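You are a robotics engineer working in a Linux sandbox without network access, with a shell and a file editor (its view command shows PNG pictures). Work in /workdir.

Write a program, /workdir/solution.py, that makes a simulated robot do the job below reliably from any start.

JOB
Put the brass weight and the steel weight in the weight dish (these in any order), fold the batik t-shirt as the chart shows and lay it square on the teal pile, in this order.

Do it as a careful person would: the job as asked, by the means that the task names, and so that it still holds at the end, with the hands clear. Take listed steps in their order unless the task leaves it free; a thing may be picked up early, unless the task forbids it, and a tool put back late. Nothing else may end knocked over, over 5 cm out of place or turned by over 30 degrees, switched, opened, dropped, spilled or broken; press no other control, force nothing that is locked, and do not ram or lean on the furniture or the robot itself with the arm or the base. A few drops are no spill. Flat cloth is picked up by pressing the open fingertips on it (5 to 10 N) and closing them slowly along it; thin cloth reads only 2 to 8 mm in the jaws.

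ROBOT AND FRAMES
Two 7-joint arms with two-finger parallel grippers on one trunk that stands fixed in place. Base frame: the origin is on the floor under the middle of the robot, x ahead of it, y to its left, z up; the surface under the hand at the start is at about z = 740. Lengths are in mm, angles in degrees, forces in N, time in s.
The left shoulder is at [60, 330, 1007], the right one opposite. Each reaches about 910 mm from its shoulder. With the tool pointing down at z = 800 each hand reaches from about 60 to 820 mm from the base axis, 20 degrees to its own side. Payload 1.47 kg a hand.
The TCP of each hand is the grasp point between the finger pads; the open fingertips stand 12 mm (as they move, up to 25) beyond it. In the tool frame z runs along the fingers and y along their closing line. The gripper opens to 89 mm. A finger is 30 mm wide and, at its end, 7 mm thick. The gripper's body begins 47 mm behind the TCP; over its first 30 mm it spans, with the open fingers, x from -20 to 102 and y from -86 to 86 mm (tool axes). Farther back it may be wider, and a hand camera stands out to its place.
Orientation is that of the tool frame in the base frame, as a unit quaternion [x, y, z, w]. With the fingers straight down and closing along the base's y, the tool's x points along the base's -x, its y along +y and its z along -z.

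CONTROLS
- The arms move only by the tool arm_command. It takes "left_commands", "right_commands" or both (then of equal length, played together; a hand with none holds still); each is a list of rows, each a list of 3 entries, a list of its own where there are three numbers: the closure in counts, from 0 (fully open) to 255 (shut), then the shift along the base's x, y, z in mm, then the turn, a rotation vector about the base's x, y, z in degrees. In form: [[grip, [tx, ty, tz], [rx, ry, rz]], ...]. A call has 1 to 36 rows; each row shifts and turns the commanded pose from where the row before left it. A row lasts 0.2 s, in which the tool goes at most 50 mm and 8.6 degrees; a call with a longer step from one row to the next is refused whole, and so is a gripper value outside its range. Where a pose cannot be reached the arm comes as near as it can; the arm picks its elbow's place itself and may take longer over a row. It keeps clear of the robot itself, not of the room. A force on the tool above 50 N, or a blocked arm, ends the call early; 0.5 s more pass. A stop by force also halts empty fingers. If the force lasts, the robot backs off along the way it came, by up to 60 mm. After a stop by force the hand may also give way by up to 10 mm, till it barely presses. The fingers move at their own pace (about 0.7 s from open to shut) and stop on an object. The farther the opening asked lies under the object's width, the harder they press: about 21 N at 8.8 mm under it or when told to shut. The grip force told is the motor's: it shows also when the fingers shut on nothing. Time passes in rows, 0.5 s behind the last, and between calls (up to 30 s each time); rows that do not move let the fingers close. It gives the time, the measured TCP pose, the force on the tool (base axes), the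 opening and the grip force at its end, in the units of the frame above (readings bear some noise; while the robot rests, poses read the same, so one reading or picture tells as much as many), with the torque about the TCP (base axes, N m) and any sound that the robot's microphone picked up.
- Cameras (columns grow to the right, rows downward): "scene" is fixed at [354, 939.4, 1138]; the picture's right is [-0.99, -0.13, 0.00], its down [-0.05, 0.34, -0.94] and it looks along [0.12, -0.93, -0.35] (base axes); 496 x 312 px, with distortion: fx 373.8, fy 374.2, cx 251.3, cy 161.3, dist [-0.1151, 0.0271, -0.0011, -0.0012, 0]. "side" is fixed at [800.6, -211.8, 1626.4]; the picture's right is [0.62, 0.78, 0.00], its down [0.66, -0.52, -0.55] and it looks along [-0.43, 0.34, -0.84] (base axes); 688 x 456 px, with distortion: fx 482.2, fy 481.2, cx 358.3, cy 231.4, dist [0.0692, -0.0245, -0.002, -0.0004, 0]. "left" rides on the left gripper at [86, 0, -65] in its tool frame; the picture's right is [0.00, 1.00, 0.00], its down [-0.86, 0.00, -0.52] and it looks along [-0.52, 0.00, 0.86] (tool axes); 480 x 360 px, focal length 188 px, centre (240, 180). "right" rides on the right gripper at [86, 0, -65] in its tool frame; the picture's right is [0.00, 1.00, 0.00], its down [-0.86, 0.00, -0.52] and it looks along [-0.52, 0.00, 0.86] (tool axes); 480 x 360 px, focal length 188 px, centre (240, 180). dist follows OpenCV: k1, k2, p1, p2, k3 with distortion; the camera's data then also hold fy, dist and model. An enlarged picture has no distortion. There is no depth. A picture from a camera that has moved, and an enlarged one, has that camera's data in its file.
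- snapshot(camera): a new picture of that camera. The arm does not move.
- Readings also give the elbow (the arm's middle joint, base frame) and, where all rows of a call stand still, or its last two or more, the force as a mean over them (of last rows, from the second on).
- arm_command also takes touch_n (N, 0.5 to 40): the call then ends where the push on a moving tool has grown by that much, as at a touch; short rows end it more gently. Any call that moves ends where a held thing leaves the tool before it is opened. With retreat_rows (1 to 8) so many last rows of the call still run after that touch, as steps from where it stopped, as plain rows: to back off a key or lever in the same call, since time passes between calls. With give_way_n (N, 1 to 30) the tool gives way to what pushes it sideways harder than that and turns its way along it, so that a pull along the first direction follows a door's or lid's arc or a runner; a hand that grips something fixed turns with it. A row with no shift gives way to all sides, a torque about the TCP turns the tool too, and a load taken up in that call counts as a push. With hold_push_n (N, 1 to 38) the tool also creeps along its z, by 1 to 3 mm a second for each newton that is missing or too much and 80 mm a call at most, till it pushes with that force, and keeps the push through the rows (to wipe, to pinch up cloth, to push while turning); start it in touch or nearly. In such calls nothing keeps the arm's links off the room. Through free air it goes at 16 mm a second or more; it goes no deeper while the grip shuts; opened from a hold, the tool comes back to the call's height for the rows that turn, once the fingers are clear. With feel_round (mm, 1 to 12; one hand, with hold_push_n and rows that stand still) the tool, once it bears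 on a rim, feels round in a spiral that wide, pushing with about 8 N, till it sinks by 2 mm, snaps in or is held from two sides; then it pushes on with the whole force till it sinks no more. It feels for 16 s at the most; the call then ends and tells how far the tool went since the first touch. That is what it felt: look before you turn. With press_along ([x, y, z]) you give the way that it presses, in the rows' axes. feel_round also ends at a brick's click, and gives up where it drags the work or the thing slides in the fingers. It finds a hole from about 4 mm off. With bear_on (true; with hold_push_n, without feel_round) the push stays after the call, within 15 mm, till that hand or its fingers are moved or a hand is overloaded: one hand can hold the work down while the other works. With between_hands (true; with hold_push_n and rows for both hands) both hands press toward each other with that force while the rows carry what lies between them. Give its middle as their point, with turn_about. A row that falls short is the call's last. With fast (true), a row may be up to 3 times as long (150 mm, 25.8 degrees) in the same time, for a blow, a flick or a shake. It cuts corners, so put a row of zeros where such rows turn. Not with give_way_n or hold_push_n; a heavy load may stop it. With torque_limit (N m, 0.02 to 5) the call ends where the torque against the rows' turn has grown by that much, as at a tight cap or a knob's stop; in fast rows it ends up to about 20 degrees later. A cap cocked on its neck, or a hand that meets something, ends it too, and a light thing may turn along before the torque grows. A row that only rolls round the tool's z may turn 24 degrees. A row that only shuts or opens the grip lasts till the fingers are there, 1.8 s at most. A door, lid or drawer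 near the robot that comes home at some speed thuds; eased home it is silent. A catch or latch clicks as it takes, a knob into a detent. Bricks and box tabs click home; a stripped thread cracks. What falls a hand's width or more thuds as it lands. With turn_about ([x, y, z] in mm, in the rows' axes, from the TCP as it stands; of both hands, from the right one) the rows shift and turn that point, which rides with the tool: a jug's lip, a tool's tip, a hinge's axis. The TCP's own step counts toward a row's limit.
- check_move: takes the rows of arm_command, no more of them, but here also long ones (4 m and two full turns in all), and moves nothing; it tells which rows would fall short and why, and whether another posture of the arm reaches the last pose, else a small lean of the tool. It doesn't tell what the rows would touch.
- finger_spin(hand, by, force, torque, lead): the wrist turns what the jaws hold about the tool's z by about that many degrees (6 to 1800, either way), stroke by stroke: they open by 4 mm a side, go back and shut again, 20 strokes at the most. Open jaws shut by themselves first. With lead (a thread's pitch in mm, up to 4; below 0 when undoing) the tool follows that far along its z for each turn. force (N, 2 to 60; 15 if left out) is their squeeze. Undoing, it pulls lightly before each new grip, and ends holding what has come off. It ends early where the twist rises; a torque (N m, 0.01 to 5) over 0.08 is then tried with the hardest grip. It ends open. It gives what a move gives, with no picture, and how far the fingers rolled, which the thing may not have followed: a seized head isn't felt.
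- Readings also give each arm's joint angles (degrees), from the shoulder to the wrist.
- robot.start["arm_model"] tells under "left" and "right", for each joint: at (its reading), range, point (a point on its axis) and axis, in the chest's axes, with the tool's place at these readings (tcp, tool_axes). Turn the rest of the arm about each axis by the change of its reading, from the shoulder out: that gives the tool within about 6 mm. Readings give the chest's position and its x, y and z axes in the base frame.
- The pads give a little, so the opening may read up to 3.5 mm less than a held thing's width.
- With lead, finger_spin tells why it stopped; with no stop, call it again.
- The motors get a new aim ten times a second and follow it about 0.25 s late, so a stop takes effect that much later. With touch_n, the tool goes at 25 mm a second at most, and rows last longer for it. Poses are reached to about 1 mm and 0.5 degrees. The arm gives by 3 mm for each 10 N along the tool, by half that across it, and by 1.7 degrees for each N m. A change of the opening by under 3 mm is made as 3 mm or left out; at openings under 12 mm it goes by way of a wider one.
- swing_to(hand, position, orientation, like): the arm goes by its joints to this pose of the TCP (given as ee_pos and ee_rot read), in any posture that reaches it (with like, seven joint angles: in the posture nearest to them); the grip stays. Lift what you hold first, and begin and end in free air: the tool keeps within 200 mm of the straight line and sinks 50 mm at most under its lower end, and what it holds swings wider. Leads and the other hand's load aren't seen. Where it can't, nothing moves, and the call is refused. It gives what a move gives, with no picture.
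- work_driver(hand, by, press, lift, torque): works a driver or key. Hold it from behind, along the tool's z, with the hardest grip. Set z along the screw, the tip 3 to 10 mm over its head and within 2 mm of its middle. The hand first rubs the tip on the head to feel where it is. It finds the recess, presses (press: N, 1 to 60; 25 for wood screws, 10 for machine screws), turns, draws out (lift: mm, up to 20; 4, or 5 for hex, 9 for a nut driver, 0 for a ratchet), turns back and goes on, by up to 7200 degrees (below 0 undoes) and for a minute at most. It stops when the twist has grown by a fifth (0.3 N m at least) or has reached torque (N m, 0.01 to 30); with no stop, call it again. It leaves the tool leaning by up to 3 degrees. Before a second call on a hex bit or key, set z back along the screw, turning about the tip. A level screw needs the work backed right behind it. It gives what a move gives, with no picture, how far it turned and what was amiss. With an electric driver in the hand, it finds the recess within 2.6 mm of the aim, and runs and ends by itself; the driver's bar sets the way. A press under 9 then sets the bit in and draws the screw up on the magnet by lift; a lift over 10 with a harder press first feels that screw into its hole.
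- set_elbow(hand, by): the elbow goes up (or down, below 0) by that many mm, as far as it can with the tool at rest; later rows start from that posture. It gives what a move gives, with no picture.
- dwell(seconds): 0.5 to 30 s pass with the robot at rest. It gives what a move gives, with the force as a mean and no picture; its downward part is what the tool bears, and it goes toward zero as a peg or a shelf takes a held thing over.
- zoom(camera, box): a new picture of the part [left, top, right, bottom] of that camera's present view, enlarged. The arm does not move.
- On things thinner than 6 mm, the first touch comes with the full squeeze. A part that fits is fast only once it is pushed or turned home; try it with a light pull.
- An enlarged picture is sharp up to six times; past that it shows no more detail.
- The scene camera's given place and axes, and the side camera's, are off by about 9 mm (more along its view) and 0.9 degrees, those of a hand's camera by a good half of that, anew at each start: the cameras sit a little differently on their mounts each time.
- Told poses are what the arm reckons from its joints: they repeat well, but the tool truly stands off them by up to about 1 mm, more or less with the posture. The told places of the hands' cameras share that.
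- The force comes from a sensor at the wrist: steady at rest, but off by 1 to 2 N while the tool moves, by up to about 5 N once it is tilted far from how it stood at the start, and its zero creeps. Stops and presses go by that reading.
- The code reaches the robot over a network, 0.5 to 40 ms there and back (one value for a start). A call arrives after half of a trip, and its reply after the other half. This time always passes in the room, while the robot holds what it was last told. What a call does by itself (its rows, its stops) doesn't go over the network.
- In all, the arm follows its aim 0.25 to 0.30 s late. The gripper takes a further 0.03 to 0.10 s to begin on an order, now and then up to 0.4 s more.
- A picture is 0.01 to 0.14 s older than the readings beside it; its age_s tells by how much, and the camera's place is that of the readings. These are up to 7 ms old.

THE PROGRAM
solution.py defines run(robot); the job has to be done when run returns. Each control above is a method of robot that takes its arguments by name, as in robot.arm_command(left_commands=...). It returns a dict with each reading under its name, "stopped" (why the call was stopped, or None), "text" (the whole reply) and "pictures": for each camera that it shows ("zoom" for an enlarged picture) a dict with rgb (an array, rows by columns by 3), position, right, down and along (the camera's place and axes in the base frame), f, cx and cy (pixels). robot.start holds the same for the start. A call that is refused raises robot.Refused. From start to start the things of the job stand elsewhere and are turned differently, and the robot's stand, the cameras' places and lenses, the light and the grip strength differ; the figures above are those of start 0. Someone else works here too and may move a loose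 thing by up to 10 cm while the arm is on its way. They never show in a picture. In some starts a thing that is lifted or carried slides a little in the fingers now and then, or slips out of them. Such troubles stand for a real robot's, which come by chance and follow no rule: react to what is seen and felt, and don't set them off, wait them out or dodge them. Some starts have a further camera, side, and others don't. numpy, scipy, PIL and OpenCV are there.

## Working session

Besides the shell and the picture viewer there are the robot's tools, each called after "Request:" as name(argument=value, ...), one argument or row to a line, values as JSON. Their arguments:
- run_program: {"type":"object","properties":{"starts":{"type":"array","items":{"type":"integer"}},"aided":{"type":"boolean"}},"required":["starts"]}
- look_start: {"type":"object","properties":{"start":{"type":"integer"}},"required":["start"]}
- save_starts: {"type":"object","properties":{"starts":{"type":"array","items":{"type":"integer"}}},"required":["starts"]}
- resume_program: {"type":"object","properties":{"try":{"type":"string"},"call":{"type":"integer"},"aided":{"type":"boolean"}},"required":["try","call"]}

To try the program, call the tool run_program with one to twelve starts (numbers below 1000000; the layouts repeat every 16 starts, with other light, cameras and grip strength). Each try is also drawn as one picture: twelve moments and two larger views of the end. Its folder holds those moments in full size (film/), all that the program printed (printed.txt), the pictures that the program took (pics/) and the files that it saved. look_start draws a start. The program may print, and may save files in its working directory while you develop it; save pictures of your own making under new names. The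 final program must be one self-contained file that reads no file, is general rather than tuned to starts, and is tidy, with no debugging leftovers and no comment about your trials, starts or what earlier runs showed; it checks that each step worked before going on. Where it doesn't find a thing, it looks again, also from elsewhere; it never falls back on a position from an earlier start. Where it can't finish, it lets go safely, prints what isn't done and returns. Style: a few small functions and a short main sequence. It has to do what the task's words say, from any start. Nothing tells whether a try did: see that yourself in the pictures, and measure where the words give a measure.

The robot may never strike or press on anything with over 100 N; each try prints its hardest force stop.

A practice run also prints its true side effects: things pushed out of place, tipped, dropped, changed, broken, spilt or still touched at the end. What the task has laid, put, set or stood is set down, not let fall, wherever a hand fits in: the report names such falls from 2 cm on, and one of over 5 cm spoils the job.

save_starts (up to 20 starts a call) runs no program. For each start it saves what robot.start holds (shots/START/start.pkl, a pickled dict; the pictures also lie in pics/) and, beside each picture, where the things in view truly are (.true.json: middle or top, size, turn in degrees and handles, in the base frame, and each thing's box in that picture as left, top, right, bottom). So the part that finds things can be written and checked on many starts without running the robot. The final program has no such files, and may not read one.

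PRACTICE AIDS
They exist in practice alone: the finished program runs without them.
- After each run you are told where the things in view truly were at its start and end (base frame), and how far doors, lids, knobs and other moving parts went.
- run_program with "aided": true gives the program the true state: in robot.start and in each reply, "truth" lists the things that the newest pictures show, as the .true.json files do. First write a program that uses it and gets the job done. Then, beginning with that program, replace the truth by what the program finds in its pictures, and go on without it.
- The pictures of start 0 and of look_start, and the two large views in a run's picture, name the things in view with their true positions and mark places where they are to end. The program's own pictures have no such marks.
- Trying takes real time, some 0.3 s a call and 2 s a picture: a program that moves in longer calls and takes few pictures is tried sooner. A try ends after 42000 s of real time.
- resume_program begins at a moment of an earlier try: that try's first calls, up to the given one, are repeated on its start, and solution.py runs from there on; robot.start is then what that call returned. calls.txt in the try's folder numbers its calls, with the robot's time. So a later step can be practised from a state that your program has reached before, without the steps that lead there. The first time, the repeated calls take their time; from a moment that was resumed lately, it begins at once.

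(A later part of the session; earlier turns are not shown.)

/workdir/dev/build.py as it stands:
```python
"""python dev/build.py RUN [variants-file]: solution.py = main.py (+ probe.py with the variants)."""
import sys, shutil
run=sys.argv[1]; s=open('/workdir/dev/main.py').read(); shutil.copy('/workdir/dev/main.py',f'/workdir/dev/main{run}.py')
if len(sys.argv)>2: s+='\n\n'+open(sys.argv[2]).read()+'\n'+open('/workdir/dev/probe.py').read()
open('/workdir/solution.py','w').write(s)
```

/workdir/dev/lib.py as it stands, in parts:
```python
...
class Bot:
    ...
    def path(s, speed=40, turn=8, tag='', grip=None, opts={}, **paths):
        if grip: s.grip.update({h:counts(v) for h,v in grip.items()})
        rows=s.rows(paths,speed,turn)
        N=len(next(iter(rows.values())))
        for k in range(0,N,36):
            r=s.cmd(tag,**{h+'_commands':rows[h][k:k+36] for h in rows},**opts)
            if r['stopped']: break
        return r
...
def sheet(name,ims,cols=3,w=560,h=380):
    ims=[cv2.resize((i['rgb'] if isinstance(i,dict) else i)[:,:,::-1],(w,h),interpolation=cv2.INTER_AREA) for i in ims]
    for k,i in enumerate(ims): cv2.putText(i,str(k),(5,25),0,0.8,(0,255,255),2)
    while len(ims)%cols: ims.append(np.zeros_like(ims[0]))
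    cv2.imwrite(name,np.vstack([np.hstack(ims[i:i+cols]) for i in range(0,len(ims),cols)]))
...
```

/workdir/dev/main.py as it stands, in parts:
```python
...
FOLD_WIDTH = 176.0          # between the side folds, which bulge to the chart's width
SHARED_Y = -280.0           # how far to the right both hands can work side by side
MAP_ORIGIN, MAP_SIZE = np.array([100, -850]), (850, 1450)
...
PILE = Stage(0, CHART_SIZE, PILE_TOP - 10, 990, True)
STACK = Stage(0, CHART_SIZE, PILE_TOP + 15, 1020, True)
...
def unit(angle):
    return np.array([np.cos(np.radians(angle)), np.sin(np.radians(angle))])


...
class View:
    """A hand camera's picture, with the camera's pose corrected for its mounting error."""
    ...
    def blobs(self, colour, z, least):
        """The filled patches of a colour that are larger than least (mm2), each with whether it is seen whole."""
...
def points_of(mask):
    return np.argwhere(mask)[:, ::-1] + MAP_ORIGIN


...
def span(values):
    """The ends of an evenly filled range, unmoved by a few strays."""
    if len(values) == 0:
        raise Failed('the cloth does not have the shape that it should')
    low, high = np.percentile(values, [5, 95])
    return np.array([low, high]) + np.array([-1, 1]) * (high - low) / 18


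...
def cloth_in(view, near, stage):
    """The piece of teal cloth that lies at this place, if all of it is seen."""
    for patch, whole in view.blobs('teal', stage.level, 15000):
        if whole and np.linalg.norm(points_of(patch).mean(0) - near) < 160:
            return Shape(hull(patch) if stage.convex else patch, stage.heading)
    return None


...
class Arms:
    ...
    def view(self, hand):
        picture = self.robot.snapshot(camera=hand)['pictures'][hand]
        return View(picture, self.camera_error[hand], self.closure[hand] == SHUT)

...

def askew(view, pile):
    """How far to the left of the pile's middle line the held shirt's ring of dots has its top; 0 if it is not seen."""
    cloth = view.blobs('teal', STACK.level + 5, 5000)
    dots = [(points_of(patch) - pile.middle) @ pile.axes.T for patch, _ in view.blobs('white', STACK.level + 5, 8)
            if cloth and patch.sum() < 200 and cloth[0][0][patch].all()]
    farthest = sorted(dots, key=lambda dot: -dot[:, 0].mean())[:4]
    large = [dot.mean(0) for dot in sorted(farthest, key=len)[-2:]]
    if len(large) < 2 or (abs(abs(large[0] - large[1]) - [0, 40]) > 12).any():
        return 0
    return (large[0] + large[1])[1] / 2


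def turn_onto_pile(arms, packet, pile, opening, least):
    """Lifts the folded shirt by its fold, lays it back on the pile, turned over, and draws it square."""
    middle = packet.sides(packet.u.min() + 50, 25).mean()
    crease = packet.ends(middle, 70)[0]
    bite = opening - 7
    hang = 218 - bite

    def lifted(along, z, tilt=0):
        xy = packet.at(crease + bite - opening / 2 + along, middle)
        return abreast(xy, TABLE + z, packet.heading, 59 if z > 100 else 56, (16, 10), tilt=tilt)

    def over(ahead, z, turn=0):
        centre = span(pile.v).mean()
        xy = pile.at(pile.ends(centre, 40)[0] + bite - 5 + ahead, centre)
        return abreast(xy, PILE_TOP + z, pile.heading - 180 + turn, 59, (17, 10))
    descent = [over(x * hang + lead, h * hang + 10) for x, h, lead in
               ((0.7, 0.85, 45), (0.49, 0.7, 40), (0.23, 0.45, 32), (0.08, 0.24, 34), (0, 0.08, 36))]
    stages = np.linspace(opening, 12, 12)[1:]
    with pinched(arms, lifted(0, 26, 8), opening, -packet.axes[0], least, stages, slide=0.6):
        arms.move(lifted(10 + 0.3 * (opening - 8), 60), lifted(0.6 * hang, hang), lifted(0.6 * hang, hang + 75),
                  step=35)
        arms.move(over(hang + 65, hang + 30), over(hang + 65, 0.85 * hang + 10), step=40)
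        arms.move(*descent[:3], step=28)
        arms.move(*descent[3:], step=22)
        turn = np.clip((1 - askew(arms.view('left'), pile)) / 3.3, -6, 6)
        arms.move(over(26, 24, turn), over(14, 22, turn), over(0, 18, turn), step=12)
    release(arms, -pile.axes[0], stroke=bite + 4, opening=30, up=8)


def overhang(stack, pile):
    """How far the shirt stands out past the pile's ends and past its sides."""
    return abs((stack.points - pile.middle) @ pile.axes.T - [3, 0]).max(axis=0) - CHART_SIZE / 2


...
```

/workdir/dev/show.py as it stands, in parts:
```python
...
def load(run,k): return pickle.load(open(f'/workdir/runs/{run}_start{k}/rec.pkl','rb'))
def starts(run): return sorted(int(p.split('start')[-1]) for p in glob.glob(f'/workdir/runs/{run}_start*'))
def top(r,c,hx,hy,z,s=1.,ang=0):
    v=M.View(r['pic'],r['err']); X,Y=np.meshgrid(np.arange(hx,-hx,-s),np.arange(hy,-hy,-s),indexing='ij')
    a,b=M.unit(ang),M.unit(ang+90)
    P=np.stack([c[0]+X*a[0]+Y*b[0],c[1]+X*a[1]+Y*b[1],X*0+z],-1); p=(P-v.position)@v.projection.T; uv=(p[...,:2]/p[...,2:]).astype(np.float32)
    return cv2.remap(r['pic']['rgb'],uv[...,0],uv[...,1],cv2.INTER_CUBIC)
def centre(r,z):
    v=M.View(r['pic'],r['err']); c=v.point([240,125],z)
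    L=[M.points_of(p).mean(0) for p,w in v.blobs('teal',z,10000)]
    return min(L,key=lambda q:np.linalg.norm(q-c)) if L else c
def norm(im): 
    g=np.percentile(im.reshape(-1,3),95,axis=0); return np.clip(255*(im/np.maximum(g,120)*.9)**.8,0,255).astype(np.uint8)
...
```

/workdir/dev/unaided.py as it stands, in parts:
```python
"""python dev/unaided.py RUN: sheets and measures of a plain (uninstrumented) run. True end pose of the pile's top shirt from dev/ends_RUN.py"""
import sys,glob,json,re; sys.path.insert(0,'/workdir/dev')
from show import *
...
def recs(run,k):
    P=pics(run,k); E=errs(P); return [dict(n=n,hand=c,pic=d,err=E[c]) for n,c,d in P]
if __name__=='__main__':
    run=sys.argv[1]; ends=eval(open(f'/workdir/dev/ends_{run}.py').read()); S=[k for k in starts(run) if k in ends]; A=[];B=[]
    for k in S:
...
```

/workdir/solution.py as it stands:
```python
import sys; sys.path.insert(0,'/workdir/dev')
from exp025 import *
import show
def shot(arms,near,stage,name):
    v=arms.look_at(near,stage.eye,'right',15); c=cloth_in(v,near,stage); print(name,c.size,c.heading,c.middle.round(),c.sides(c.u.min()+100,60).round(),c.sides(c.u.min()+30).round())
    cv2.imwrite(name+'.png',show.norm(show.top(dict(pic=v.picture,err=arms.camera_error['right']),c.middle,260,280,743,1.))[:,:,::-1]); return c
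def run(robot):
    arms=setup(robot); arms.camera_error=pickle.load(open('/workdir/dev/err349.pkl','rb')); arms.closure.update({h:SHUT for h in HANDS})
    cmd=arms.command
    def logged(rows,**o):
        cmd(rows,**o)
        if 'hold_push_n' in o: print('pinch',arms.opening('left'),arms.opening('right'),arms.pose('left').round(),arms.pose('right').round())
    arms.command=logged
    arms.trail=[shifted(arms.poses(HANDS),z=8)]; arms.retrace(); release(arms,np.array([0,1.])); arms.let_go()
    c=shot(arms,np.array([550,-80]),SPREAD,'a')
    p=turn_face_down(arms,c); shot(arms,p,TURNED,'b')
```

View /tmp/z.png

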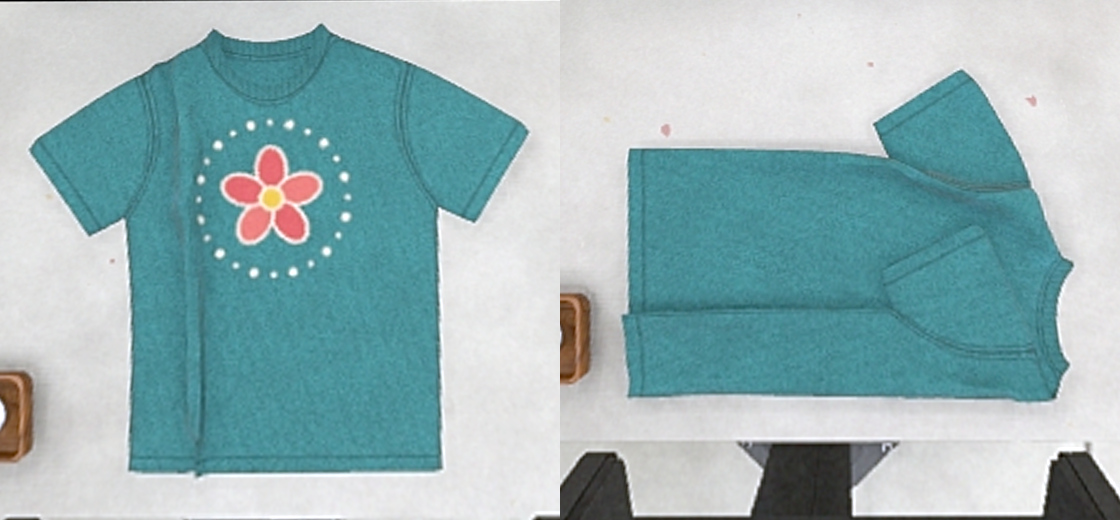

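```bash
cd /workdir; cat > dev/skew.py <<'E'
import sys; sys.path.insert(0,'/workdir/dev')
from unaided import *
ims=[];lab=[]
for run in sys.argv[1:]:
  ends=eval(open(f'/workdir/dev/ends_{run}.py').read())
  for k in ends:
    R=recs(run,k); i=[j for j,r in enumerate(R) if r['hand']=='left'][-1]; V=lambda r,s=False:M.View(r['pic'],r['err'],s)
    pile=M.cloth_in(V(R[i-2]),centre(R[i-2],772),M.PILE); a=M.askew(V(R[i],True),pile)
    x,y,yaw,nx,ny=ends[k]; nv=(np.array([nx-x,ny-y]))@M.unit(yaw+180)
    r=R[i+1]; st=M.cloth_in(V(r),pile.middle,M.STACK); q=(st.points-pile.middle)@pile.axes.T
    v=V(r); pet=[(M.points_of(p).mean(0)-pile.middle)@pile.axes.T for p,_ in v.blobs('red',812,150)]
    u,w=q.T
    print(k,'askew %5.1f turn %4.1f'%(a,np.clip((1-a)/3.3,-6,6)),'neck %3.0f'%nv,'flower',np.mean(pet,0),len(pet),'pile hd %.1f'%pile.heading,'near',M.span(w[abs(u+90)<8]),'far',M.span(w[abs(u-70)<8]),'over',M.overhang(st,pile))
E
python dev/skew.py 024 030
```

```text
336 askew   0.1 turn  0.3 neck  -4 flower [-49.   3.] 5 pile hd 3.0 near [-86.  93.] far [-91. 100.] over [ 7. 10.]
337 askew  13.4 turn -3.8 neck  16 flower [-56.  13.] 5 pile hd 2.2 near [-92.  90.] far [-98.  94.] over [ 4. 13.]
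338 askew   9.6 turn -2.6 neck   2 flower [-45.  10.] 4 pile hd 1.8 near [-89.  84.] far [-91.  92.] over [3. 3.]
339 askew  11.6 turn -3.2 neck  10 flower [-44.   7.] 5 pile hd 3.5 near [-87.  91.] far [-89.  96.] over [5. 6.]
340 askew  -1.7 turn  0.8 neck  -1 flower [-47.   1.] 5 pile hd 2.2 near [-90.  91.] far [-87.  90.] over [5. 1.]
341 askew   3.5 turn -0.7 neck  -4 flower [-60.   5.] 5 pile hd 2.0 near [-87.  95.] far [-97.  93.] over [6. 7.]
342 askew  17.8 turn -5.1 neck  11 flower [-50.  12.] 5 pile hd 2.2 near [-81.  86.] far [-87.  92.] over [4. 3.]
343 askew  12.5 turn -3.5 neck  13 flower [-46.   9.] 5 pile hd 2.2 near [-84.  83.] far [-87.  96.] over [2. 7.]
344 askew   3.7 turn -0.8 neck   0 flower [-45.   6.] 5 pile hd 2.8 near [-89.  92.] far [-98. 101.] over [ 2. 11.]
345 askew   8.0 turn -2.1 neck   2 flower [-45.   7.] 5 pile hd 2.8 near [-88.  94.] far [-89.  97.] over [5. 7.]
346 askew  13.3 turn -3.7 neck   3 flower [-44.  10.] 5 pile hd 2.5 near [-81.  89.] far [-93.  92.] over [5. 3.]
347 askew  12.8 turn -3.6 neck   9 flower [-46.   4.] 5 pile hd 2.8 near [-89.  85.] far [-90.  92.] over [4. 2.]
348 askew  17.2 turn -4.9 neck   6 flower [-38.  18.] 4 pile hd 2.5 near [-82.  86.] far [-92.  94.] over [6. 4.]
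350 askew  11.6 turn -3.2 neck   2 flower [-60.  14.] 5 pile hd 3.2 near [-88.  92.] far [-97.  89.] over [8. 8.]
351 askew  13.5 turn -3.8 neck  -0 flower [-51.  13.] 5 pile hd 3.2 near [-81.  90.] far [-92.  93.] over [5. 3.]
352 askew   5.2 turn -1.3 neck   3 flower [-55.   5.] 5 pile hd 2.8 near [-85.  87.] far [-100.   93.] over [ 7. 12.]
353 askew   0.0 turn  0.3 neck  14 flower [-52.   5.] 5 pile hd 2.2 near [-86.  85.] far [-83.  93.] over [2. 3.]
354 askew   0.0 turn  0.3 neck   9 flower [-41.  13.] 5 pile hd 2.5 near [-88.  90.] far [-83.  98.] over [4. 8.]
355 askew  15.1 turn -4.3 neck   4 flower [-54.  13.] 5 pile hd 3.8 near [-88.  90.] far [-104.   90.] over [ 9. 14.]
356 askew  19.3 turn -5.6 neck   6 flower [-47.   7.] 5 pile hd 2.2 near [-90.  84.] far [-92.  84.] over [4. 2.]
357 askew   5.3 turn -1.3 neck   2 flower [-50.   3.] 5 pile hd 2.8 near [-90.  88.] far [-90.  93.] over [6. 4.]
358 askew   0.0 turn  0.3 neck  23 flower [-46.  10.] 5 pile hd 2.8 near [-89.  85.] far [-84.  95.] over [4. 5.]
359 askew   4.1 turn -0.9 neck   5 flower [-44.   6.] 5 pile hd 2.2 near [-90.  89.] far [-93.  92.] over [2. 3.]
```

```bash
cd /workdir; cat > dev/held.py <<'E'
import sys; sys.path.insert(0,'/workdir/dev')
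from unaided import *
def cases():
    out=[]
    for run in ('024','030'):
        ends=eval(open(f'/workdir/dev/ends_{run}.py').read())
        for k in ends:
            R=recs(run,k); i=[j for j,r in enumerate(R) if r['hand']=='left'][-1]
            pile=M.cloth_in(M.View(R[i-2]['pic'],R[i-2]['err']),centre(R[i-2],772),M.PILE); x,y,yaw,nx,ny=ends[k]
            out.append((k,R[i],pile,(np.array([nx-x,ny-y]))@M.unit(yaw+180)))
    return out
if __name__=='__main__': pickle.dump(cases(),open('/tmp/held.pkl','wb'))
E
python dev/held.py; python - <<'E'
import sys; sys.path.insert(0,'/workdir/dev')
from unaided import *
C=pickle.load(open('/tmp/held.pkl','rb')); ims=[];lab=[];raw=[]
for k,r,pile,nv in C:
    if k in(353,354,358,356):
        v=M.View(r['pic'],r['err'],True); z=M.STACK.level+5
        cloth=v.blobs('teal',z,5000); print(k,[p.sum() for p,_ in cloth])
        for p,_ in v.blobs('white',z,8):
            if p.sum()<600: print('   ',((M.points_of(p)-pile.middle)@pile.axes.T).mean(0),p.sum(),cloth[0][0][p].all(),end='')
        print()
        ims.append(norm(top(r,pile.middle+[30,0],150,150,z,.7,pile.heading))); lab.append(k); raw.append(r['pic']['rgb'])
sheet('/tmp/z.png',ims+raw,lab+lab,4,(460,400))
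E
```

```text
353 [np.int64(20564)]
    [73. -7.] 80 True    [61. 37.] 66 True    [34. 70.] 54 True    [-19.   6.] 52 True    [71. 17.] 32 True    [47. 54.] 20 True    [ 62. -26.] 12 True
354 [np.int64(22638)]
    [ 55. -46.] 94 True    [79. -8.] 77 True    [-66. -59.] 43 False    [ 14. -58.] 32 True    [ 70. -29.] 30 True    [72. 37.] 26 True    [ 34. -56.] 26 True    [-18.  18.] 25 True    [81. 16.] 24 True    [26. 90.] 22 False    [43. 68.] 10 True
356 [np.int64(22110)]
    [68. -3.] 68 True    [ 54. -46.] 64 True    [61. 42.] 50 True    [29. 71.] 39 False    [-18.   8.] 34 True    [-17. -20.] 29 True    [-65. -57.] 26 False    [68. 20.] 24 True    [31. 86.] 23 False    [ 64. -25.] 20 True    [-65.  62.] 17 False    [46. 59.] 14 True
358 [np.int64(23359)]
    [ -2. -13.] 92 False    [71. -6.] 87 True    [ 50. -46.] 69 True    [57. 34.] 62 True    [32. 65.] 50 True    [-65. -59.] 44 True    [-16.  37.] 31 False    [ 13. -66.] 30 False    [ 63. -27.] 27 True    [ 32. -61.] 26 True    [46. 50.] 21 True    [68. 15.] 21 True
```

View /tmp/z.png

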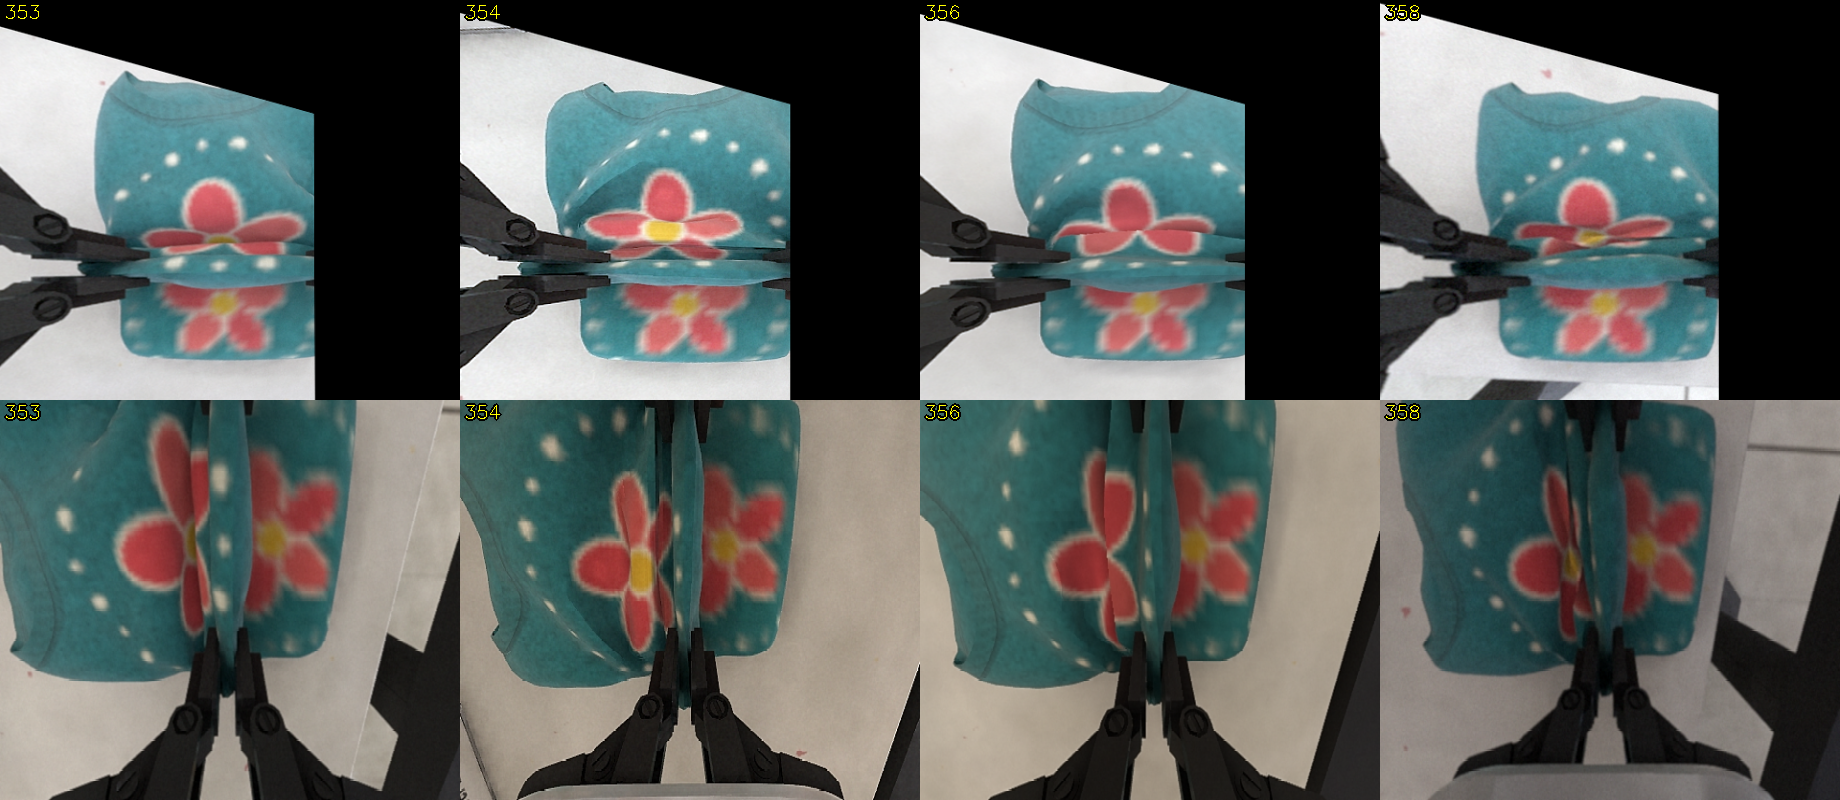

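```bash
cd /workdir; cat > /tmp/t.py <<'E'
import sys; sys.path.insert(0,'/workdir/dev')
from unaided import *
from main import *
C=pickle.load(open('/tmp/held.pkl','rb'))
for k in starts('023'):
    R=load('023',k); I=[j for j,r in enumerate(R) if 'turn_onto_pile' in r['tag']]
    H=[r for r in R[I[0]:I[-1]+1] if r['kind']=='hand' and r['hand']=='left']
    pre=[r for r in R[:I[0]] if r['kind']=='look']; err=[r['err'] for r in pre if r['hand']=='left'][-1]
    pile=cloth_in(View(pre[-2]['pic'],pre[-2]['err']),centre(pre[-2],772),PILE)
    H=[h for h in H if h['pic']['position'][1]<-150]
    if H: C.append((k,dict(pic=min(H,key=lambda h:abs(h['pic']['position'][2]-C[0][1]['pic']['position'][2]))['pic'],err=err),pile,np.nan))
def new(view,pile,band=22,P=43):
    cloth = view.blobs('teal', STACK.level + 5, 5000)
    dots = [points_of(patch) for patch, _ in view.blobs('white', STACK.level + 5, 8)
            if cloth and patch.sum() < 200 and cloth[0][0][patch].all()]
    if len(dots)<3: return np.nan,0
    u,v=pile.axes@(np.concatenate(dots)-pile.middle).T
    w=np.exp(2j*np.pi*(v[u>u.max()-band]-10)/P).mean()
    return 10+np.angle(-w)/2/np.pi*P,abs(w)
for k,r,pile,nv in C:
    v=View(r['pic'],r['err'],True); print(k,'old %5.1f'%askew(v,pile),*['| %5.1f %.2f'%new(v,pile,b) for b in (18,24,30)],'neck %.0f'%nv)
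E
python /tmp/t.py
```

```text
336 old   0.1 |  -0.0 0.30 |  -0.9 0.32 |  -0.1 0.32 neck -4
337 old  13.4 |  13.3 0.47 |  15.4 0.52 |  16.8 0.56 neck 16
338 old   9.6 |   9.3 0.43 |  11.6 0.39 |  12.3 0.42 neck 2
339 old  11.6 |  10.8 0.49 |  13.3 0.42 |  15.6 0.39 neck 10
340 old  -1.7 |  -1.7 0.32 |  -1.6 0.31 |  -1.9 0.32 neck -1
341 old   3.5 |   3.5 0.36 |   3.5 0.36 |   3.5 0.36 neck -4
342 old  17.8 |  18.3 0.53 |  18.7 0.57 |  18.7 0.57 neck 11
343 old  12.5 |  12.3 0.38 |  13.5 0.46 |  14.0 0.48 neck 13
344 old   3.7 |  -0.1 0.43 |  -0.1 0.43 |  -0.1 0.43 neck 0
345 old   8.0 |   8.4 0.50 |   7.8 0.40 |   6.5 0.34 neck 2
346 old  13.3 |  11.8 0.32 |  11.2 0.27 |  12.4 0.30 neck 3
347 old  12.8 |  13.4 0.32 |  15.2 0.40 |  14.1 0.32 neck 9
348 old  17.2 |  19.5 0.39 |  19.8 0.42 |  17.4 0.32 neck 6
350 old  11.6 |  11.6 0.35 |  14.2 0.49 |  14.8 0.52 neck 2
351 old  13.5 |  14.7 0.32 |  16.7 0.43 |  16.7 0.43 neck -0
352 old   5.2 |   3.3 0.39 |   3.9 0.37 |   5.2 0.34 neck 3
353 old   0.0 |  13.8 0.45 |  14.2 0.50 |  14.7 0.42 neck 14
354 old   0.0 |  13.3 0.28 |  14.0 0.31 |  15.9 0.45 neck 9
355 old  15.1 |  16.5 0.40 |  19.6 0.38 |  19.6 0.38 neck 4
356 old  19.3 |  19.1 0.52 |  19.1 0.55 |  19.3 0.48 neck 6
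357 old   5.3 |   4.2 0.42 |   6.9 0.35 |   8.9 0.40 neck 2
358 old   0.0 |  13.9 0.36 |  14.4 0.48 |  16.0 0.50 neck 23
359 old   4.1 |   4.1 0.34 |   4.1 0.30 |   4.4 0.35 neck 5
324 old  10.8 |  10.8 0.30 |  10.8 0.24 |   9.8 0.22 neck nan
325 old   1.3 |  -1.0 0.49 |  -1.7 0.52 |  -1.7 0.52 neck nan
326 old   7.2 |   7.4 0.29 |   5.4 0.34 |   4.2 0.41 neck nan
327 old   5.3 |   4.7 0.32 |   2.6 0.27 |   3.8 0.23 neck nan
328 old  12.2 |  15.1 0.41 |  15.1 0.41 |  15.1 0.41 neck nan
329 old   1.4 |   0.8 0.36 |  -1.2 0.46 |  -1.4 0.47 neck nan
330 old   3.7 |   4.2 0.46 |   3.6 0.37 |   1.2 0.36 neck nan
331 old   2.1 |   2.8 0.49 |   0.4 0.35 |  -1.5 0.37 neck nan
332 old   4.0 |   4.8 0.57 |   4.6 0.32 |   2.8 0.19 neck nan
333 old   4.0 |   4.4 0.45 |   0.6 0.41 |   0.3 0.43 neck nan
334 old   4.9 |   5.0 0.32 |   5.1 0.30 |   2.6 0.34 neck nan
335 old  11.7 |  10.9 0.44 |  12.1 0.36 |  14.2 0.41 neck nan
```

```bash
cd /workdir; python - <<'E'
s=open('/workdir/dev/main.py').read()
a=s.index("def askew("); b=s.index("def turn_onto_pile(")
s=s[:a]+'''def askew(view, pile):
    """How far to the left of the pile's middle line the held shirt's ring of dots has its top; 0 if it is not seen."""
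    cloth = view.blobs('teal', STACK.level + 5, 5000)
    dots = [points_of(patch) for patch, _ in view.blobs('white', STACK.level + 5, 8)
            if cloth and patch.sum() < 200 and cloth[0][0][patch].all()]
    if len(dots) < 3:
        return 0
    u, v = pile.axes @ (np.concatenate(dots) - pile.middle).T
    wave = np.exp(2j * np.pi * (v[u > u.max() - 18] - 10) / DOT_PITCH).mean()
    return 10 + DOT_PITCH * np.angle(-wave) / (2 * np.pi)


'''+s[b:]
x="SHARED_Y = -280.0 "
assert s.count(x)==1
s=s.replace(x,"DOT_PITCH = 43.0            # between the large dots round the flower, whose ring has a small one at its top\n"+x)
open('/workdir/dev/main.py','w').write(s)
E
python /tmp/t.py | awk '{print $1,$3,$5}' | tr '\n' ';'; echo; python dev/build.py 033; python dev/fake.py; python dev/fake.py 1 2 3; awk 'length>120' solution.py
```

```text
336 -0.0 -0.0;337 13.3 13.3;338 9.3 9.3;339 10.8 10.8;340 -1.7 -1.7;341 3.5 3.5;342 18.3 18.3;343 12.3 12.3;344 -0.1 -0.1;345 8.4 8.4;346 11.8 11.8;347 13.4 13.4;348 19.5 19.5;350 11.6 11.6;351 14.7 14.7;352 3.3 3.3;353 13.8 13.8;354 13.3 13.3;355 16.5 16.5;356 19.1 19.1;357 4.2 4.2;358 13.9 13.9;359 4.1 4.1;324 10.8 10.8;325 -1.0 -1.0;326 7.4 7.4;327 4.7 4.7;328 15.1 15.1;329 0.8 0.8;330 4.2 4.2;331 2.8 2.8;332 4.8 4.8;333 4.4 4.4;334 5.0 5.0;335 10.9 10.9;
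```

Request:
run_program(
  starts=[360,361,362,363,364,365,366,367,368,369,370,371],
  aided=false,
)

```text
start 360: the program ran to its end; ended at 314 s after 175 calls; force stops 0; side effects: none; picture: runs/033_start360/film.png
truly, at the start (base frame, mm): brass weight middle [391.0, 174.0, 758.0], turned -78.0 degrees; weight dish top [340.0, 300.0, 745.0], turned -90.0 degrees; steel weight middle [328.0, -143.0, 760.0], turned -83.0 degrees; batik t-shirt middle [506.0, -30.0, 742.0], its own corners (two of the hem, then the upper outer ends) [[275.0, 137.0, 742.0], [275.0, -196.0, 743.0], [621.0, -282.0, 743.0], [621.0, 223.0, 743.0]], the middle of its top edge [709.0, -30.0, 742.0], 100% lying open; weight dish middle [340.0, 300.0, 751.0], turned -90.0 degrees; folded batik t-shirt middle [432.0, -450.0, 771.0], turned -80.0 degrees; folded batik t-shirt middle [443.0, -438.0, 750.0], turned -83.0 degrees; folding chart middle [880.0, -65.0, 873.0], turned -79.0 degrees
truly, at the end (base frame, mm): brass weight middle [340.0, 328.0, 763.0], turned -78.0 degrees; weight dish top [340.0, 300.0, 745.0], turned -90.0 degrees; steel weight middle [342.0, 271.0, 763.0], turned -87.0 degrees; batik t-shirt middle [415.0, -456.0, 793.0], its own corners (two of the hem, then the upper outer ends) [[529.0, -406.0, 790.0], [518.0, -473.0, 791.0], [431.0, -408.0, 791.0], [462.0, -518.0, 808.0]], the middle of its top edge [526.0, -438.0, 790.0], 26% lying open; folded batik t-shirt middle [429.0, -455.0, 771.0], turned -83.0 degrees; weight dish middle [340.0, 300.0, 751.0], turned -90.0 degrees; folded batik t-shirt middle [440.0, -446.0, 750.0], turned -83.0 degrees

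start 361: the program ran to its end; ended at 309 s after 165 calls; force stops 0; side effects: none; picture: runs/033_start361/film.png
truly, at the start (base frame, mm): brass weight middle [441.0, 124.0, 758.0], turned -69.0 degrees; weight dish top [340.0, 250.0, 745.0], turned -90.0 degrees; steel weight middle [372.0, -291.0, 758.0], turned -81.0 degrees; batik t-shirt middle [506.0, -80.0, 742.0], its own corners (two of the hem, then the upper outer ends) [[275.0, 87.0, 742.0], [275.0, -246.0, 742.0], [621.0, -332.0, 743.0], [621.0, 173.0, 743.0]], the middle of its top edge [709.0, -80.0, 742.0], 100% lying open; weight dish middle [340.0, 250.0, 751.0], turned -90.0 degrees; folded batik t-shirt middle [479.0, -557.0, 771.0], turned -82.0 degrees; folded batik t-shirt middle [491.0, -547.0, 750.0], turned -85.0 degrees; folding chart middle [843.0, -25.0, 873.0], turned -86.0 degrees
truly, at the end (base frame, mm): brass weight middle [340.0, 279.0, 763.0], turned -69.0 degrees; weight dish top [340.0, 250.0, 745.0], turned -90.0 degrees; steel weight middle [340.0, 222.0, 763.0], turned -81.0 degrees; batik t-shirt middle [460.0, -565.0, 793.0], its own corners (two of the hem, then the upper outer ends) [[572.0, -533.0, 789.0], [572.0, -611.0, 794.0], [479.0, -511.0, 791.0], [495.0, -630.0, 801.0]], the middle of its top edge [572.0, -560.0, 789.0], 26% lying open; folded batik t-shirt middle [472.0, -563.0, 771.0], turned -85.0 degrees; folded batik t-shirt middle [482.0, -556.0, 750.0], turned -85.0 degrees; weight dish middle [340.0, 250.0, 751.0], turned -90.0 degrees

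start 362: the program ran to its end; ended at 283 s after 156 calls; force stops 0; side effects: none; picture: runs/033_start362/film.png
truly, at the start (base frame, mm): brass weight middle [488.0, 170.0, 758.0], turned -114.0 degrees; weight dish top [390.0, 300.0, 745.0], turned -90.0 degrees; steel weight middle [380.0, -150.0, 760.0], turned -90.0 degrees; batik t-shirt middle [556.0, -30.0, 742.0], its own corners (two of the hem, then the upper outer ends) [[325.0, 136.0, 742.0], [325.0, -196.0, 743.0], [671.0, -282.0, 743.0], [671.0, 222.0, 743.0]], the middle of its top edge [759.0, -30.0, 742.0], 100% lying open; weight dish middle [390.0, 300.0, 751.0], turned -90.0 degrees; folded batik t-shirt middle [473.0, -402.0, 771.0], turned -78.0 degrees; folded batik t-shirt middle [483.0, -389.0, 750.0], turned -80.0 degrees
truly, at the end (base frame, mm): brass weight middle [390.0, 328.0, 763.0], turned -114.0 degrees; weight dish top [390.0, 300.0, 745.0], turned -90.0 degrees; steel weight middle [393.0, 272.0, 763.0], turned -90.0 degrees; batik t-shirt middle [453.0, -407.0, 794.0], its own corners (two of the hem, then the upper outer ends) [[562.0, -361.0, 793.0], [563.0, -438.0, 791.0], [458.0, -353.0, 791.0], [496.0, -466.0, 804.0]], the middle of its top edge [566.0, -384.0, 793.0], 26% lying open; folded batik t-shirt middle [466.0, -406.0, 771.0], turned -80.0 degrees; weight dish middle [390.0, 300.0, 751.0], turned -90.0 degrees; folded batik t-shirt middle [477.0, -397.0, 750.0], turned -80.0 degrees

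start 363: the program ran to its end; ended at 309 s after 165 calls; force stops 0; side effects: none; picture: runs/033_start363/film.png
truly, at the start (base frame, mm): brass weight middle [330.0, 40.0, 760.0], turned -90.0 degrees; weight dish top [340.0, 250.0, 745.0], turned -90.0 degrees; steel weight middle [405.0, -305.0, 758.0], turned -93.0 degrees; batik t-shirt middle [506.0, -80.0, 742.0], its own corners (two of the hem, then the upper outer ends) [[274.0, 87.0, 742.0], [275.0, -246.0, 742.0], [621.0, -332.0, 743.0], [621.0, 173.0, 743.0]], the middle of its top edge [709.0, -80.0, 742.0], 100% lying open; weight dish middle [340.0, 250.0, 751.0], turned -90.0 degrees; folded batik t-shirt middle [487.0, -479.0, 771.0], turned -103.0 degrees; folded batik t-shirt middle [496.0, -480.0, 750.0], turned -106.0 degrees
truly, at the end (base frame, mm): brass weight middle [342.0, 278.0, 763.0], turned -89.0 degrees; weight dish top [340.0, 250.0, 745.0], turned -90.0 degrees; steel weight middle [342.0, 223.0, 763.0], turned -94.0 degrees; batik t-shirt middle [467.0, -485.0, 794.0], its own corners (two of the hem, then the upper outer ends) [[589.0, -477.0, 784.0], [556.0, -552.0, 791.0], [508.0, -436.0, 791.0], [486.0, -555.0, 797.0]], the middle of its top edge [576.0, -510.0, 786.0], 25% lying open; folded batik t-shirt middle [482.0, -483.0, 771.0], turned -105.0 degrees; folded batik t-shirt middle [491.0, -487.0, 750.0], turned -106.0 degrees; weight dish middle [340.0, 250.0, 751.0], turned -90.0 degrees

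start 364: the program ran to its end; ended at 313 s after 171 calls; force stops 0; side effects: none; picture: runs/033_start364/film.png
truly, at the start (base frame, mm): brass weight middle [387.0, 69.0, 758.0], turned -106.0 degrees; weight dish top [390.0, 200.0, 745.0], turned -90.0 degrees; steel weight middle [384.0, -251.0, 760.0], turned -85.0 degrees; batik t-shirt middle [556.0, -130.0, 742.0], its own corners (two of the hem, then the upper outer ends) [[325.0, 37.0, 742.0], [325.0, -296.0, 743.0], [671.0, -382.0, 743.0], [671.0, 123.0, 743.0]], the middle of its top edge [759.0, -130.0, 742.0], 100% lying open; weight dish middle [390.0, 200.0, 751.0], turned -90.0 degrees; folded batik t-shirt middle [482.0, -565.0, 771.0], turned -61.0 degrees; folded batik t-shirt middle [488.0, -561.0, 750.0], turned -64.0 degrees
truly, at the end (base frame, mm): brass weight middle [391.0, 228.0, 763.0], turned -106.0 degrees; weight dish top [390.0, 200.0, 745.0], turned -90.0 degrees; steel weight middle [391.0, 173.0, 763.0], turned -83.0 degrees; batik t-shirt middle [472.0, -573.0, 795.0], its own corners (two of the hem, then the upper outer ends) [[541.0, -500.0, 793.0], [567.0, -557.0, 786.0], [469.0, -507.0, 792.0], [530.0, -601.0, 805.0]], the middle of its top edge [575.0, -522.0, 783.0], 27% lying open; folded batik t-shirt middle [484.0, -568.0, 771.0], turned -64.0 degrees; weight dish middle [390.0, 200.0, 751.0], turned -90.0 degrees; folded batik t-shirt middle [491.0, -566.0, 750.0], turned -64.0 degrees

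start 365: the program ran to its end; ended at 317 s after 167 calls; force stops 0; side effects: none; picture: runs/033_start365/film.png
truly, at the start (base frame, mm): brass weight middle [446.0, 135.0, 758.0], turned -84.0 degrees; weight dish top [390.0, 250.0, 745.0], turned -90.0 degrees; steel weight middle [381.0, -200.0, 760.0], turned -81.0 degrees; batik t-shirt middle [556.0, -80.0, 742.0], its own corners (two of the hem, then the upper outer ends) [[325.0, 87.0, 742.0], [325.0, -246.0, 743.0], [671.0, -332.0, 743.0], [671.0, 173.0, 743.0]], the middle of its top edge [759.0, -80.0, 742.0], 100% lying open; weight dish middle [390.0, 250.0, 751.0], turned -90.0 degrees
truly, at the end (base frame, mm): brass weight middle [390.0, 277.0, 763.0], turned -83.0 degrees; weight dish top [390.0, 250.0, 745.0], turned -90.0 degrees; steel weight middle [391.0, 222.0, 763.0], turned -81.0 degrees; batik t-shirt middle [550.0, -549.0, 793.0], its own corners (two of the hem, then the upper outer ends) [[635.0, -479.0, 793.0], [671.0, -546.0, 795.0], [550.0, -492.0, 791.0], [611.0, -585.0, 798.0]], the middle of its top edge [647.0, -496.0, 790.0], 27% lying open; weight dish middle [390.0, 250.0, 751.0], turned -90.0 degrees; folded batik t-shirt middle [563.0, -541.0, 771.0], turned -64.0 degrees; folded batik t-shirt middle [570.0, -538.0, 750.0], turned -64.0 degrees

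start 366: the program ran to its end; ended at 300 s after 165 calls; force stops 0; side effects: none; picture: runs/033_start366/film.png
truly, at the start (base frame, mm): brass weight middle [381.0, 196.0, 758.0], turned -74.0 degrees; weight dish top [290.0, 300.0, 745.0], turned -90.0 degrees; steel weight middle [280.0, -150.0, 760.0], turned -90.0 degrees; batik t-shirt middle [456.0, -30.0, 742.0], its own corners (two of the hem, then the upper outer ends) [[225.0, 136.0, 742.0], [225.0, -196.0, 743.0], [571.0, -282.0, 743.0], [571.0, 222.0, 743.0]], the middle of its top edge [659.0, -30.0, 742.0], 100% lying open; weight dish middle [290.0, 300.0, 751.0], turned -90.0 degrees; folded batik t-shirt middle [441.0, -425.0, 771.0], turned -109.0 degrees; folded batik t-shirt middle [451.0, -423.0, 750.0], turned -112.0 degrees; folding chart middle [835.0, 47.0, 873.0], turned -78.0 degrees
truly, at the end (base frame, mm): brass weight middle [291.0, 329.0, 763.0], turned -74.0 degrees; weight dish top [290.0, 300.0, 745.0], turned -90.0 degrees; steel weight middle [290.0, 272.0, 763.0], turned -90.0 degrees; batik t-shirt middle [420.0, -422.0, 794.0], its own corners (two of the hem, then the upper outer ends) [[534.0, -437.0, 789.0], [490.0, -509.0, 793.0], [464.0, -379.0, 791.0], [421.0, -495.0, 798.0]], the middle of its top edge [530.0, -460.0, 786.0], 27% lying open; folded batik t-shirt middle [432.0, -425.0, 771.0], turned -112.0 degrees; folded batik t-shirt middle [439.0, -425.0, 750.0], turned -112.0 degrees; weight dish middle [290.0, 300.0, 751.0], turned -90.0 degrees

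start 367: the program ran to its end; ended at 303 s after 165 calls; force stops 0; side effects: none; picture: runs/033_start367/film.png
truly, at the start (base frame, mm): brass weight middle [483.0, 265.0, 758.0], turned -111.0 degrees; weight dish top [390.0, 350.0, 745.0], turned -90.0 degrees; steel weight middle [428.0, -196.0, 758.0], turned -64.0 degrees; batik t-shirt middle [556.0, 20.0, 742.0], its own corners (two of the hem, then the upper outer ends) [[325.0, 187.0, 742.0], [325.0, -146.0, 742.0], [671.0, -232.0, 743.0], [671.0, 273.0, 743.0]], the middle of its top edge [759.0, 20.0, 742.0], 100% lying open; weight dish middle [390.0, 350.0, 751.0], turned -90.0 degrees
truly, at the end (base frame, mm): brass weight middle [391.0, 379.0, 763.0], turned -111.0 degrees; weight dish top [390.0, 350.0, 745.0], turned -90.0 degrees; steel weight middle [390.0, 323.0, 763.0], turned -64.0 degrees; batik t-shirt middle [537.0, -412.0, 795.0], its own corners (two of the hem, then the upper outer ends) [[626.0, -331.0, 792.0], [643.0, -418.0, 787.0], [536.0, -352.0, 791.0], [603.0, -443.0, 796.0]], the middle of its top edge [641.0, -375.0, 785.0], 26% lying open; weight dish middle [390.0, 350.0, 751.0], turned -90.0 degrees; folded batik t-shirt middle [542.0, -409.0, 771.0], turned -70.0 degrees; folded batik t-shirt middle [551.0, -404.0, 750.0], turned -70.0 degrees

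start 368: the program ran to its end; ended at 316 s after 175 calls; force stops 0; side effects: none; picture: runs/033_start368/film.png
truly, at the start (base frame, mm): brass weight middle [390.0, 250.0, 758.0], turned -77.0 degrees; weight dish top [290.0, 350.0, 745.0], turned -90.0 degrees; steel weight middle [391.0, -211.0, 758.0], turned -109.0 degrees; batik t-shirt middle [456.0, 20.0, 742.0], its own corners (two of the hem, then the upper outer ends) [[224.0, 187.0, 742.0], [225.0, -146.0, 744.0], [571.0, -232.0, 743.0], [571.0, 273.0, 743.0]], the middle of its top edge [659.0, 20.0, 742.0], 100% lying open; weight dish middle [290.0, 350.0, 751.0], turned -90.0 degrees; folded batik t-shirt middle [345.0, -390.0, 771.0], turned -100.0 degrees; folded batik t-shirt middle [355.0, -393.0, 750.0], turned -103.0 degrees; folding chart middle [793.0, 91.0, 873.0], turned -94.0 degrees
truly, at the end (base frame, mm): brass weight middle [289.0, 378.0, 763.0], turned -78.0 degrees; weight dish top [290.0, 350.0, 745.0], turned -90.0 degrees; steel weight middle [291.0, 322.0, 763.0], turned -117.0 degrees; batik t-shirt middle [327.0, -389.0, 793.0], its own corners (two of the hem, then the upper outer ends) [[455.0, -354.0, 790.0], [421.0, -438.0, 789.0], [359.0, -339.0, 796.0], [337.0, -450.0, 796.0]], the middle of its top edge [437.0, -418.0, 786.0], 27% lying open; folded batik t-shirt middle [337.0, -391.0, 771.0], turned -102.0 degrees; weight dish middle [290.0, 350.0, 751.0], turned -90.0 degrees; folded batik t-shirt middle [345.0, -396.0, 750.0], turned -103.0 degrees

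start 369: the program ran to its end; ended at 311 s after 165 calls; force stops 0; side effects: none; picture: runs/033_start369/film.png
truly, at the start (base frame, mm): brass weight middle [386.0, -13.0, 760.0], turned -96.0 degrees; weight dish top [390.0, 200.0, 745.0], turned -90.0 degrees; steel weight middle [491.0, -357.0, 758.0], turned -71.0 degrees; batik t-shirt middle [556.0, -130.0, 742.0], its own corners (two of the hem, then the upper outer ends) [[324.0, 37.0, 742.0], [325.0, -296.0, 742.0], [671.0, -382.0, 743.0], [671.0, 123.0, 743.0]], the middle of its top edge [759.0, -130.0, 742.0], 100% lying open; weight dish middle [390.0, 200.0, 751.0], turned -90.0 degrees
truly, at the end (base frame, mm): brass weight middle [389.0, 229.0, 763.0], turned -97.0 degrees; weight dish top [390.0, 200.0, 745.0], turned -90.0 degrees; steel weight middle [391.0, 173.0, 763.0], turned -71.0 degrees; batik t-shirt middle [500.0, -595.0, 793.0], its own corners (two of the hem, then the upper outer ends) [[598.0, -541.0, 785.0], [615.0, -635.0, 788.0], [528.0, -541.0, 791.0], [552.0, -642.0, 796.0]], the middle of its top edge [607.0, -573.0, 783.0], 26% lying open; folded batik t-shirt middle [508.0, -598.0, 771.0], turned -79.0 degrees; folded batik t-shirt middle [518.0, -588.0, 750.0], turned -79.0 degrees; weight dish middle [390.0, 200.0, 751.0], turned -90.0 degrees

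start 370: the program ran to its end; ended at 335 s after 184 calls; force stops 0; side effects: none; picture: runs/033_start370/film.png
truly, at the start (base frame, mm): brass weight middle [275.0, -15.0, 760.0], turned -94.0 degrees; weight dish top [290.0, 200.0, 745.0], turned -90.0 degrees; steel weight middle [392.0, -367.0, 758.0], turned -105.0 degrees; batik t-shirt middle [456.0, -130.0, 742.0], its own corners (two of the hem, then the upper outer ends) [[224.0, 36.0, 742.0], [225.0, -296.0, 742.0], [571.0, -382.0, 743.0], [571.0, 122.0, 743.0]], the middle of its top edge [659.0, -130.0, 742.0], 100% lying open; weight dish middle [290.0, 200.0, 751.0], turned -90.0 degrees; folded batik t-shirt middle [446.0, -546.0, 771.0], turned -108.0 degrees; folded batik t-shirt middle [455.0, -544.0, 750.0], turned -111.0 degrees; folding chart middle [807.0, -55.0, 873.0], turned -84.0 degrees
truly, at the end (base frame, mm): brass weight middle [290.0, 228.0, 763.0], turned -99.0 degrees; weight dish top [290.0, 200.0, 745.0], turned -90.0 degrees; steel weight middle [290.0, 171.0, 763.0], turned -105.0 degrees; batik t-shirt middle [428.0, -544.0, 794.0], its own corners (two of the hem, then the upper outer ends) [[546.0, -552.0, 789.0], [504.0, -639.0, 793.0], [463.0, -494.0, 791.0], [444.0, -619.0, 801.0]], the middle of its top edge [536.0, -571.0, 789.0], 26% lying open; folded batik t-shirt middle [436.0, -548.0, 771.0], turned -111.0 degrees; folded batik t-shirt middle [444.0, -548.0, 750.0], turned -111.0 degrees; weight dish middle [290.0, 200.0, 751.0], turned -90.0 degrees

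start 371: the program ran to its end; ended at 306 s after 167 calls; force stops 0; side effects: none; picture: runs/033_start371/film.png
truly, at the start (base frame, mm): brass weight middle [279.0, 132.0, 760.0], turned -89.0 degrees; weight dish top [290.0, 350.0, 745.0], turned -90.0 degrees; steel weight middle [313.0, -196.0, 758.0], turned -89.0 degrees; batik t-shirt middle [456.0, 20.0, 742.0], its own corners (two of the hem, then the upper outer ends) [[224.0, 186.0, 742.0], [225.0, -146.0, 742.0], [571.0, -232.0, 743.0], [571.0, 272.0, 743.0]], the middle of its top edge [659.0, 20.0, 742.0], 100% lying open; weight dish middle [290.0, 350.0, 751.0], turned -90.0 degrees
truly, at the end (base frame, mm): brass weight middle [292.0, 379.0, 763.0], turned -89.0 degrees; weight dish top [290.0, 350.0, 745.0], turned -90.0 degrees; steel weight middle [292.0, 323.0, 763.0], turned -89.0 degrees; batik t-shirt middle [456.0, -427.0, 793.0], its own corners (two of the hem, then the upper outer ends) [[580.0, -435.0, 790.0], [530.0, -516.0, 788.0], [503.0, -393.0, 791.0], [453.0, -494.0, 796.0]], the middle of its top edge [558.0, -475.0, 785.0], 27% lying open; folded batik t-shirt middle [468.0, -435.0, 771.0], turned -117.0 degrees; weight dish middle [290.0, 350.0, 751.0], turned -90.0 degrees; folded batik t-shirt middle [475.0, -432.0, 750.0], turned -118.0 degrees
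```

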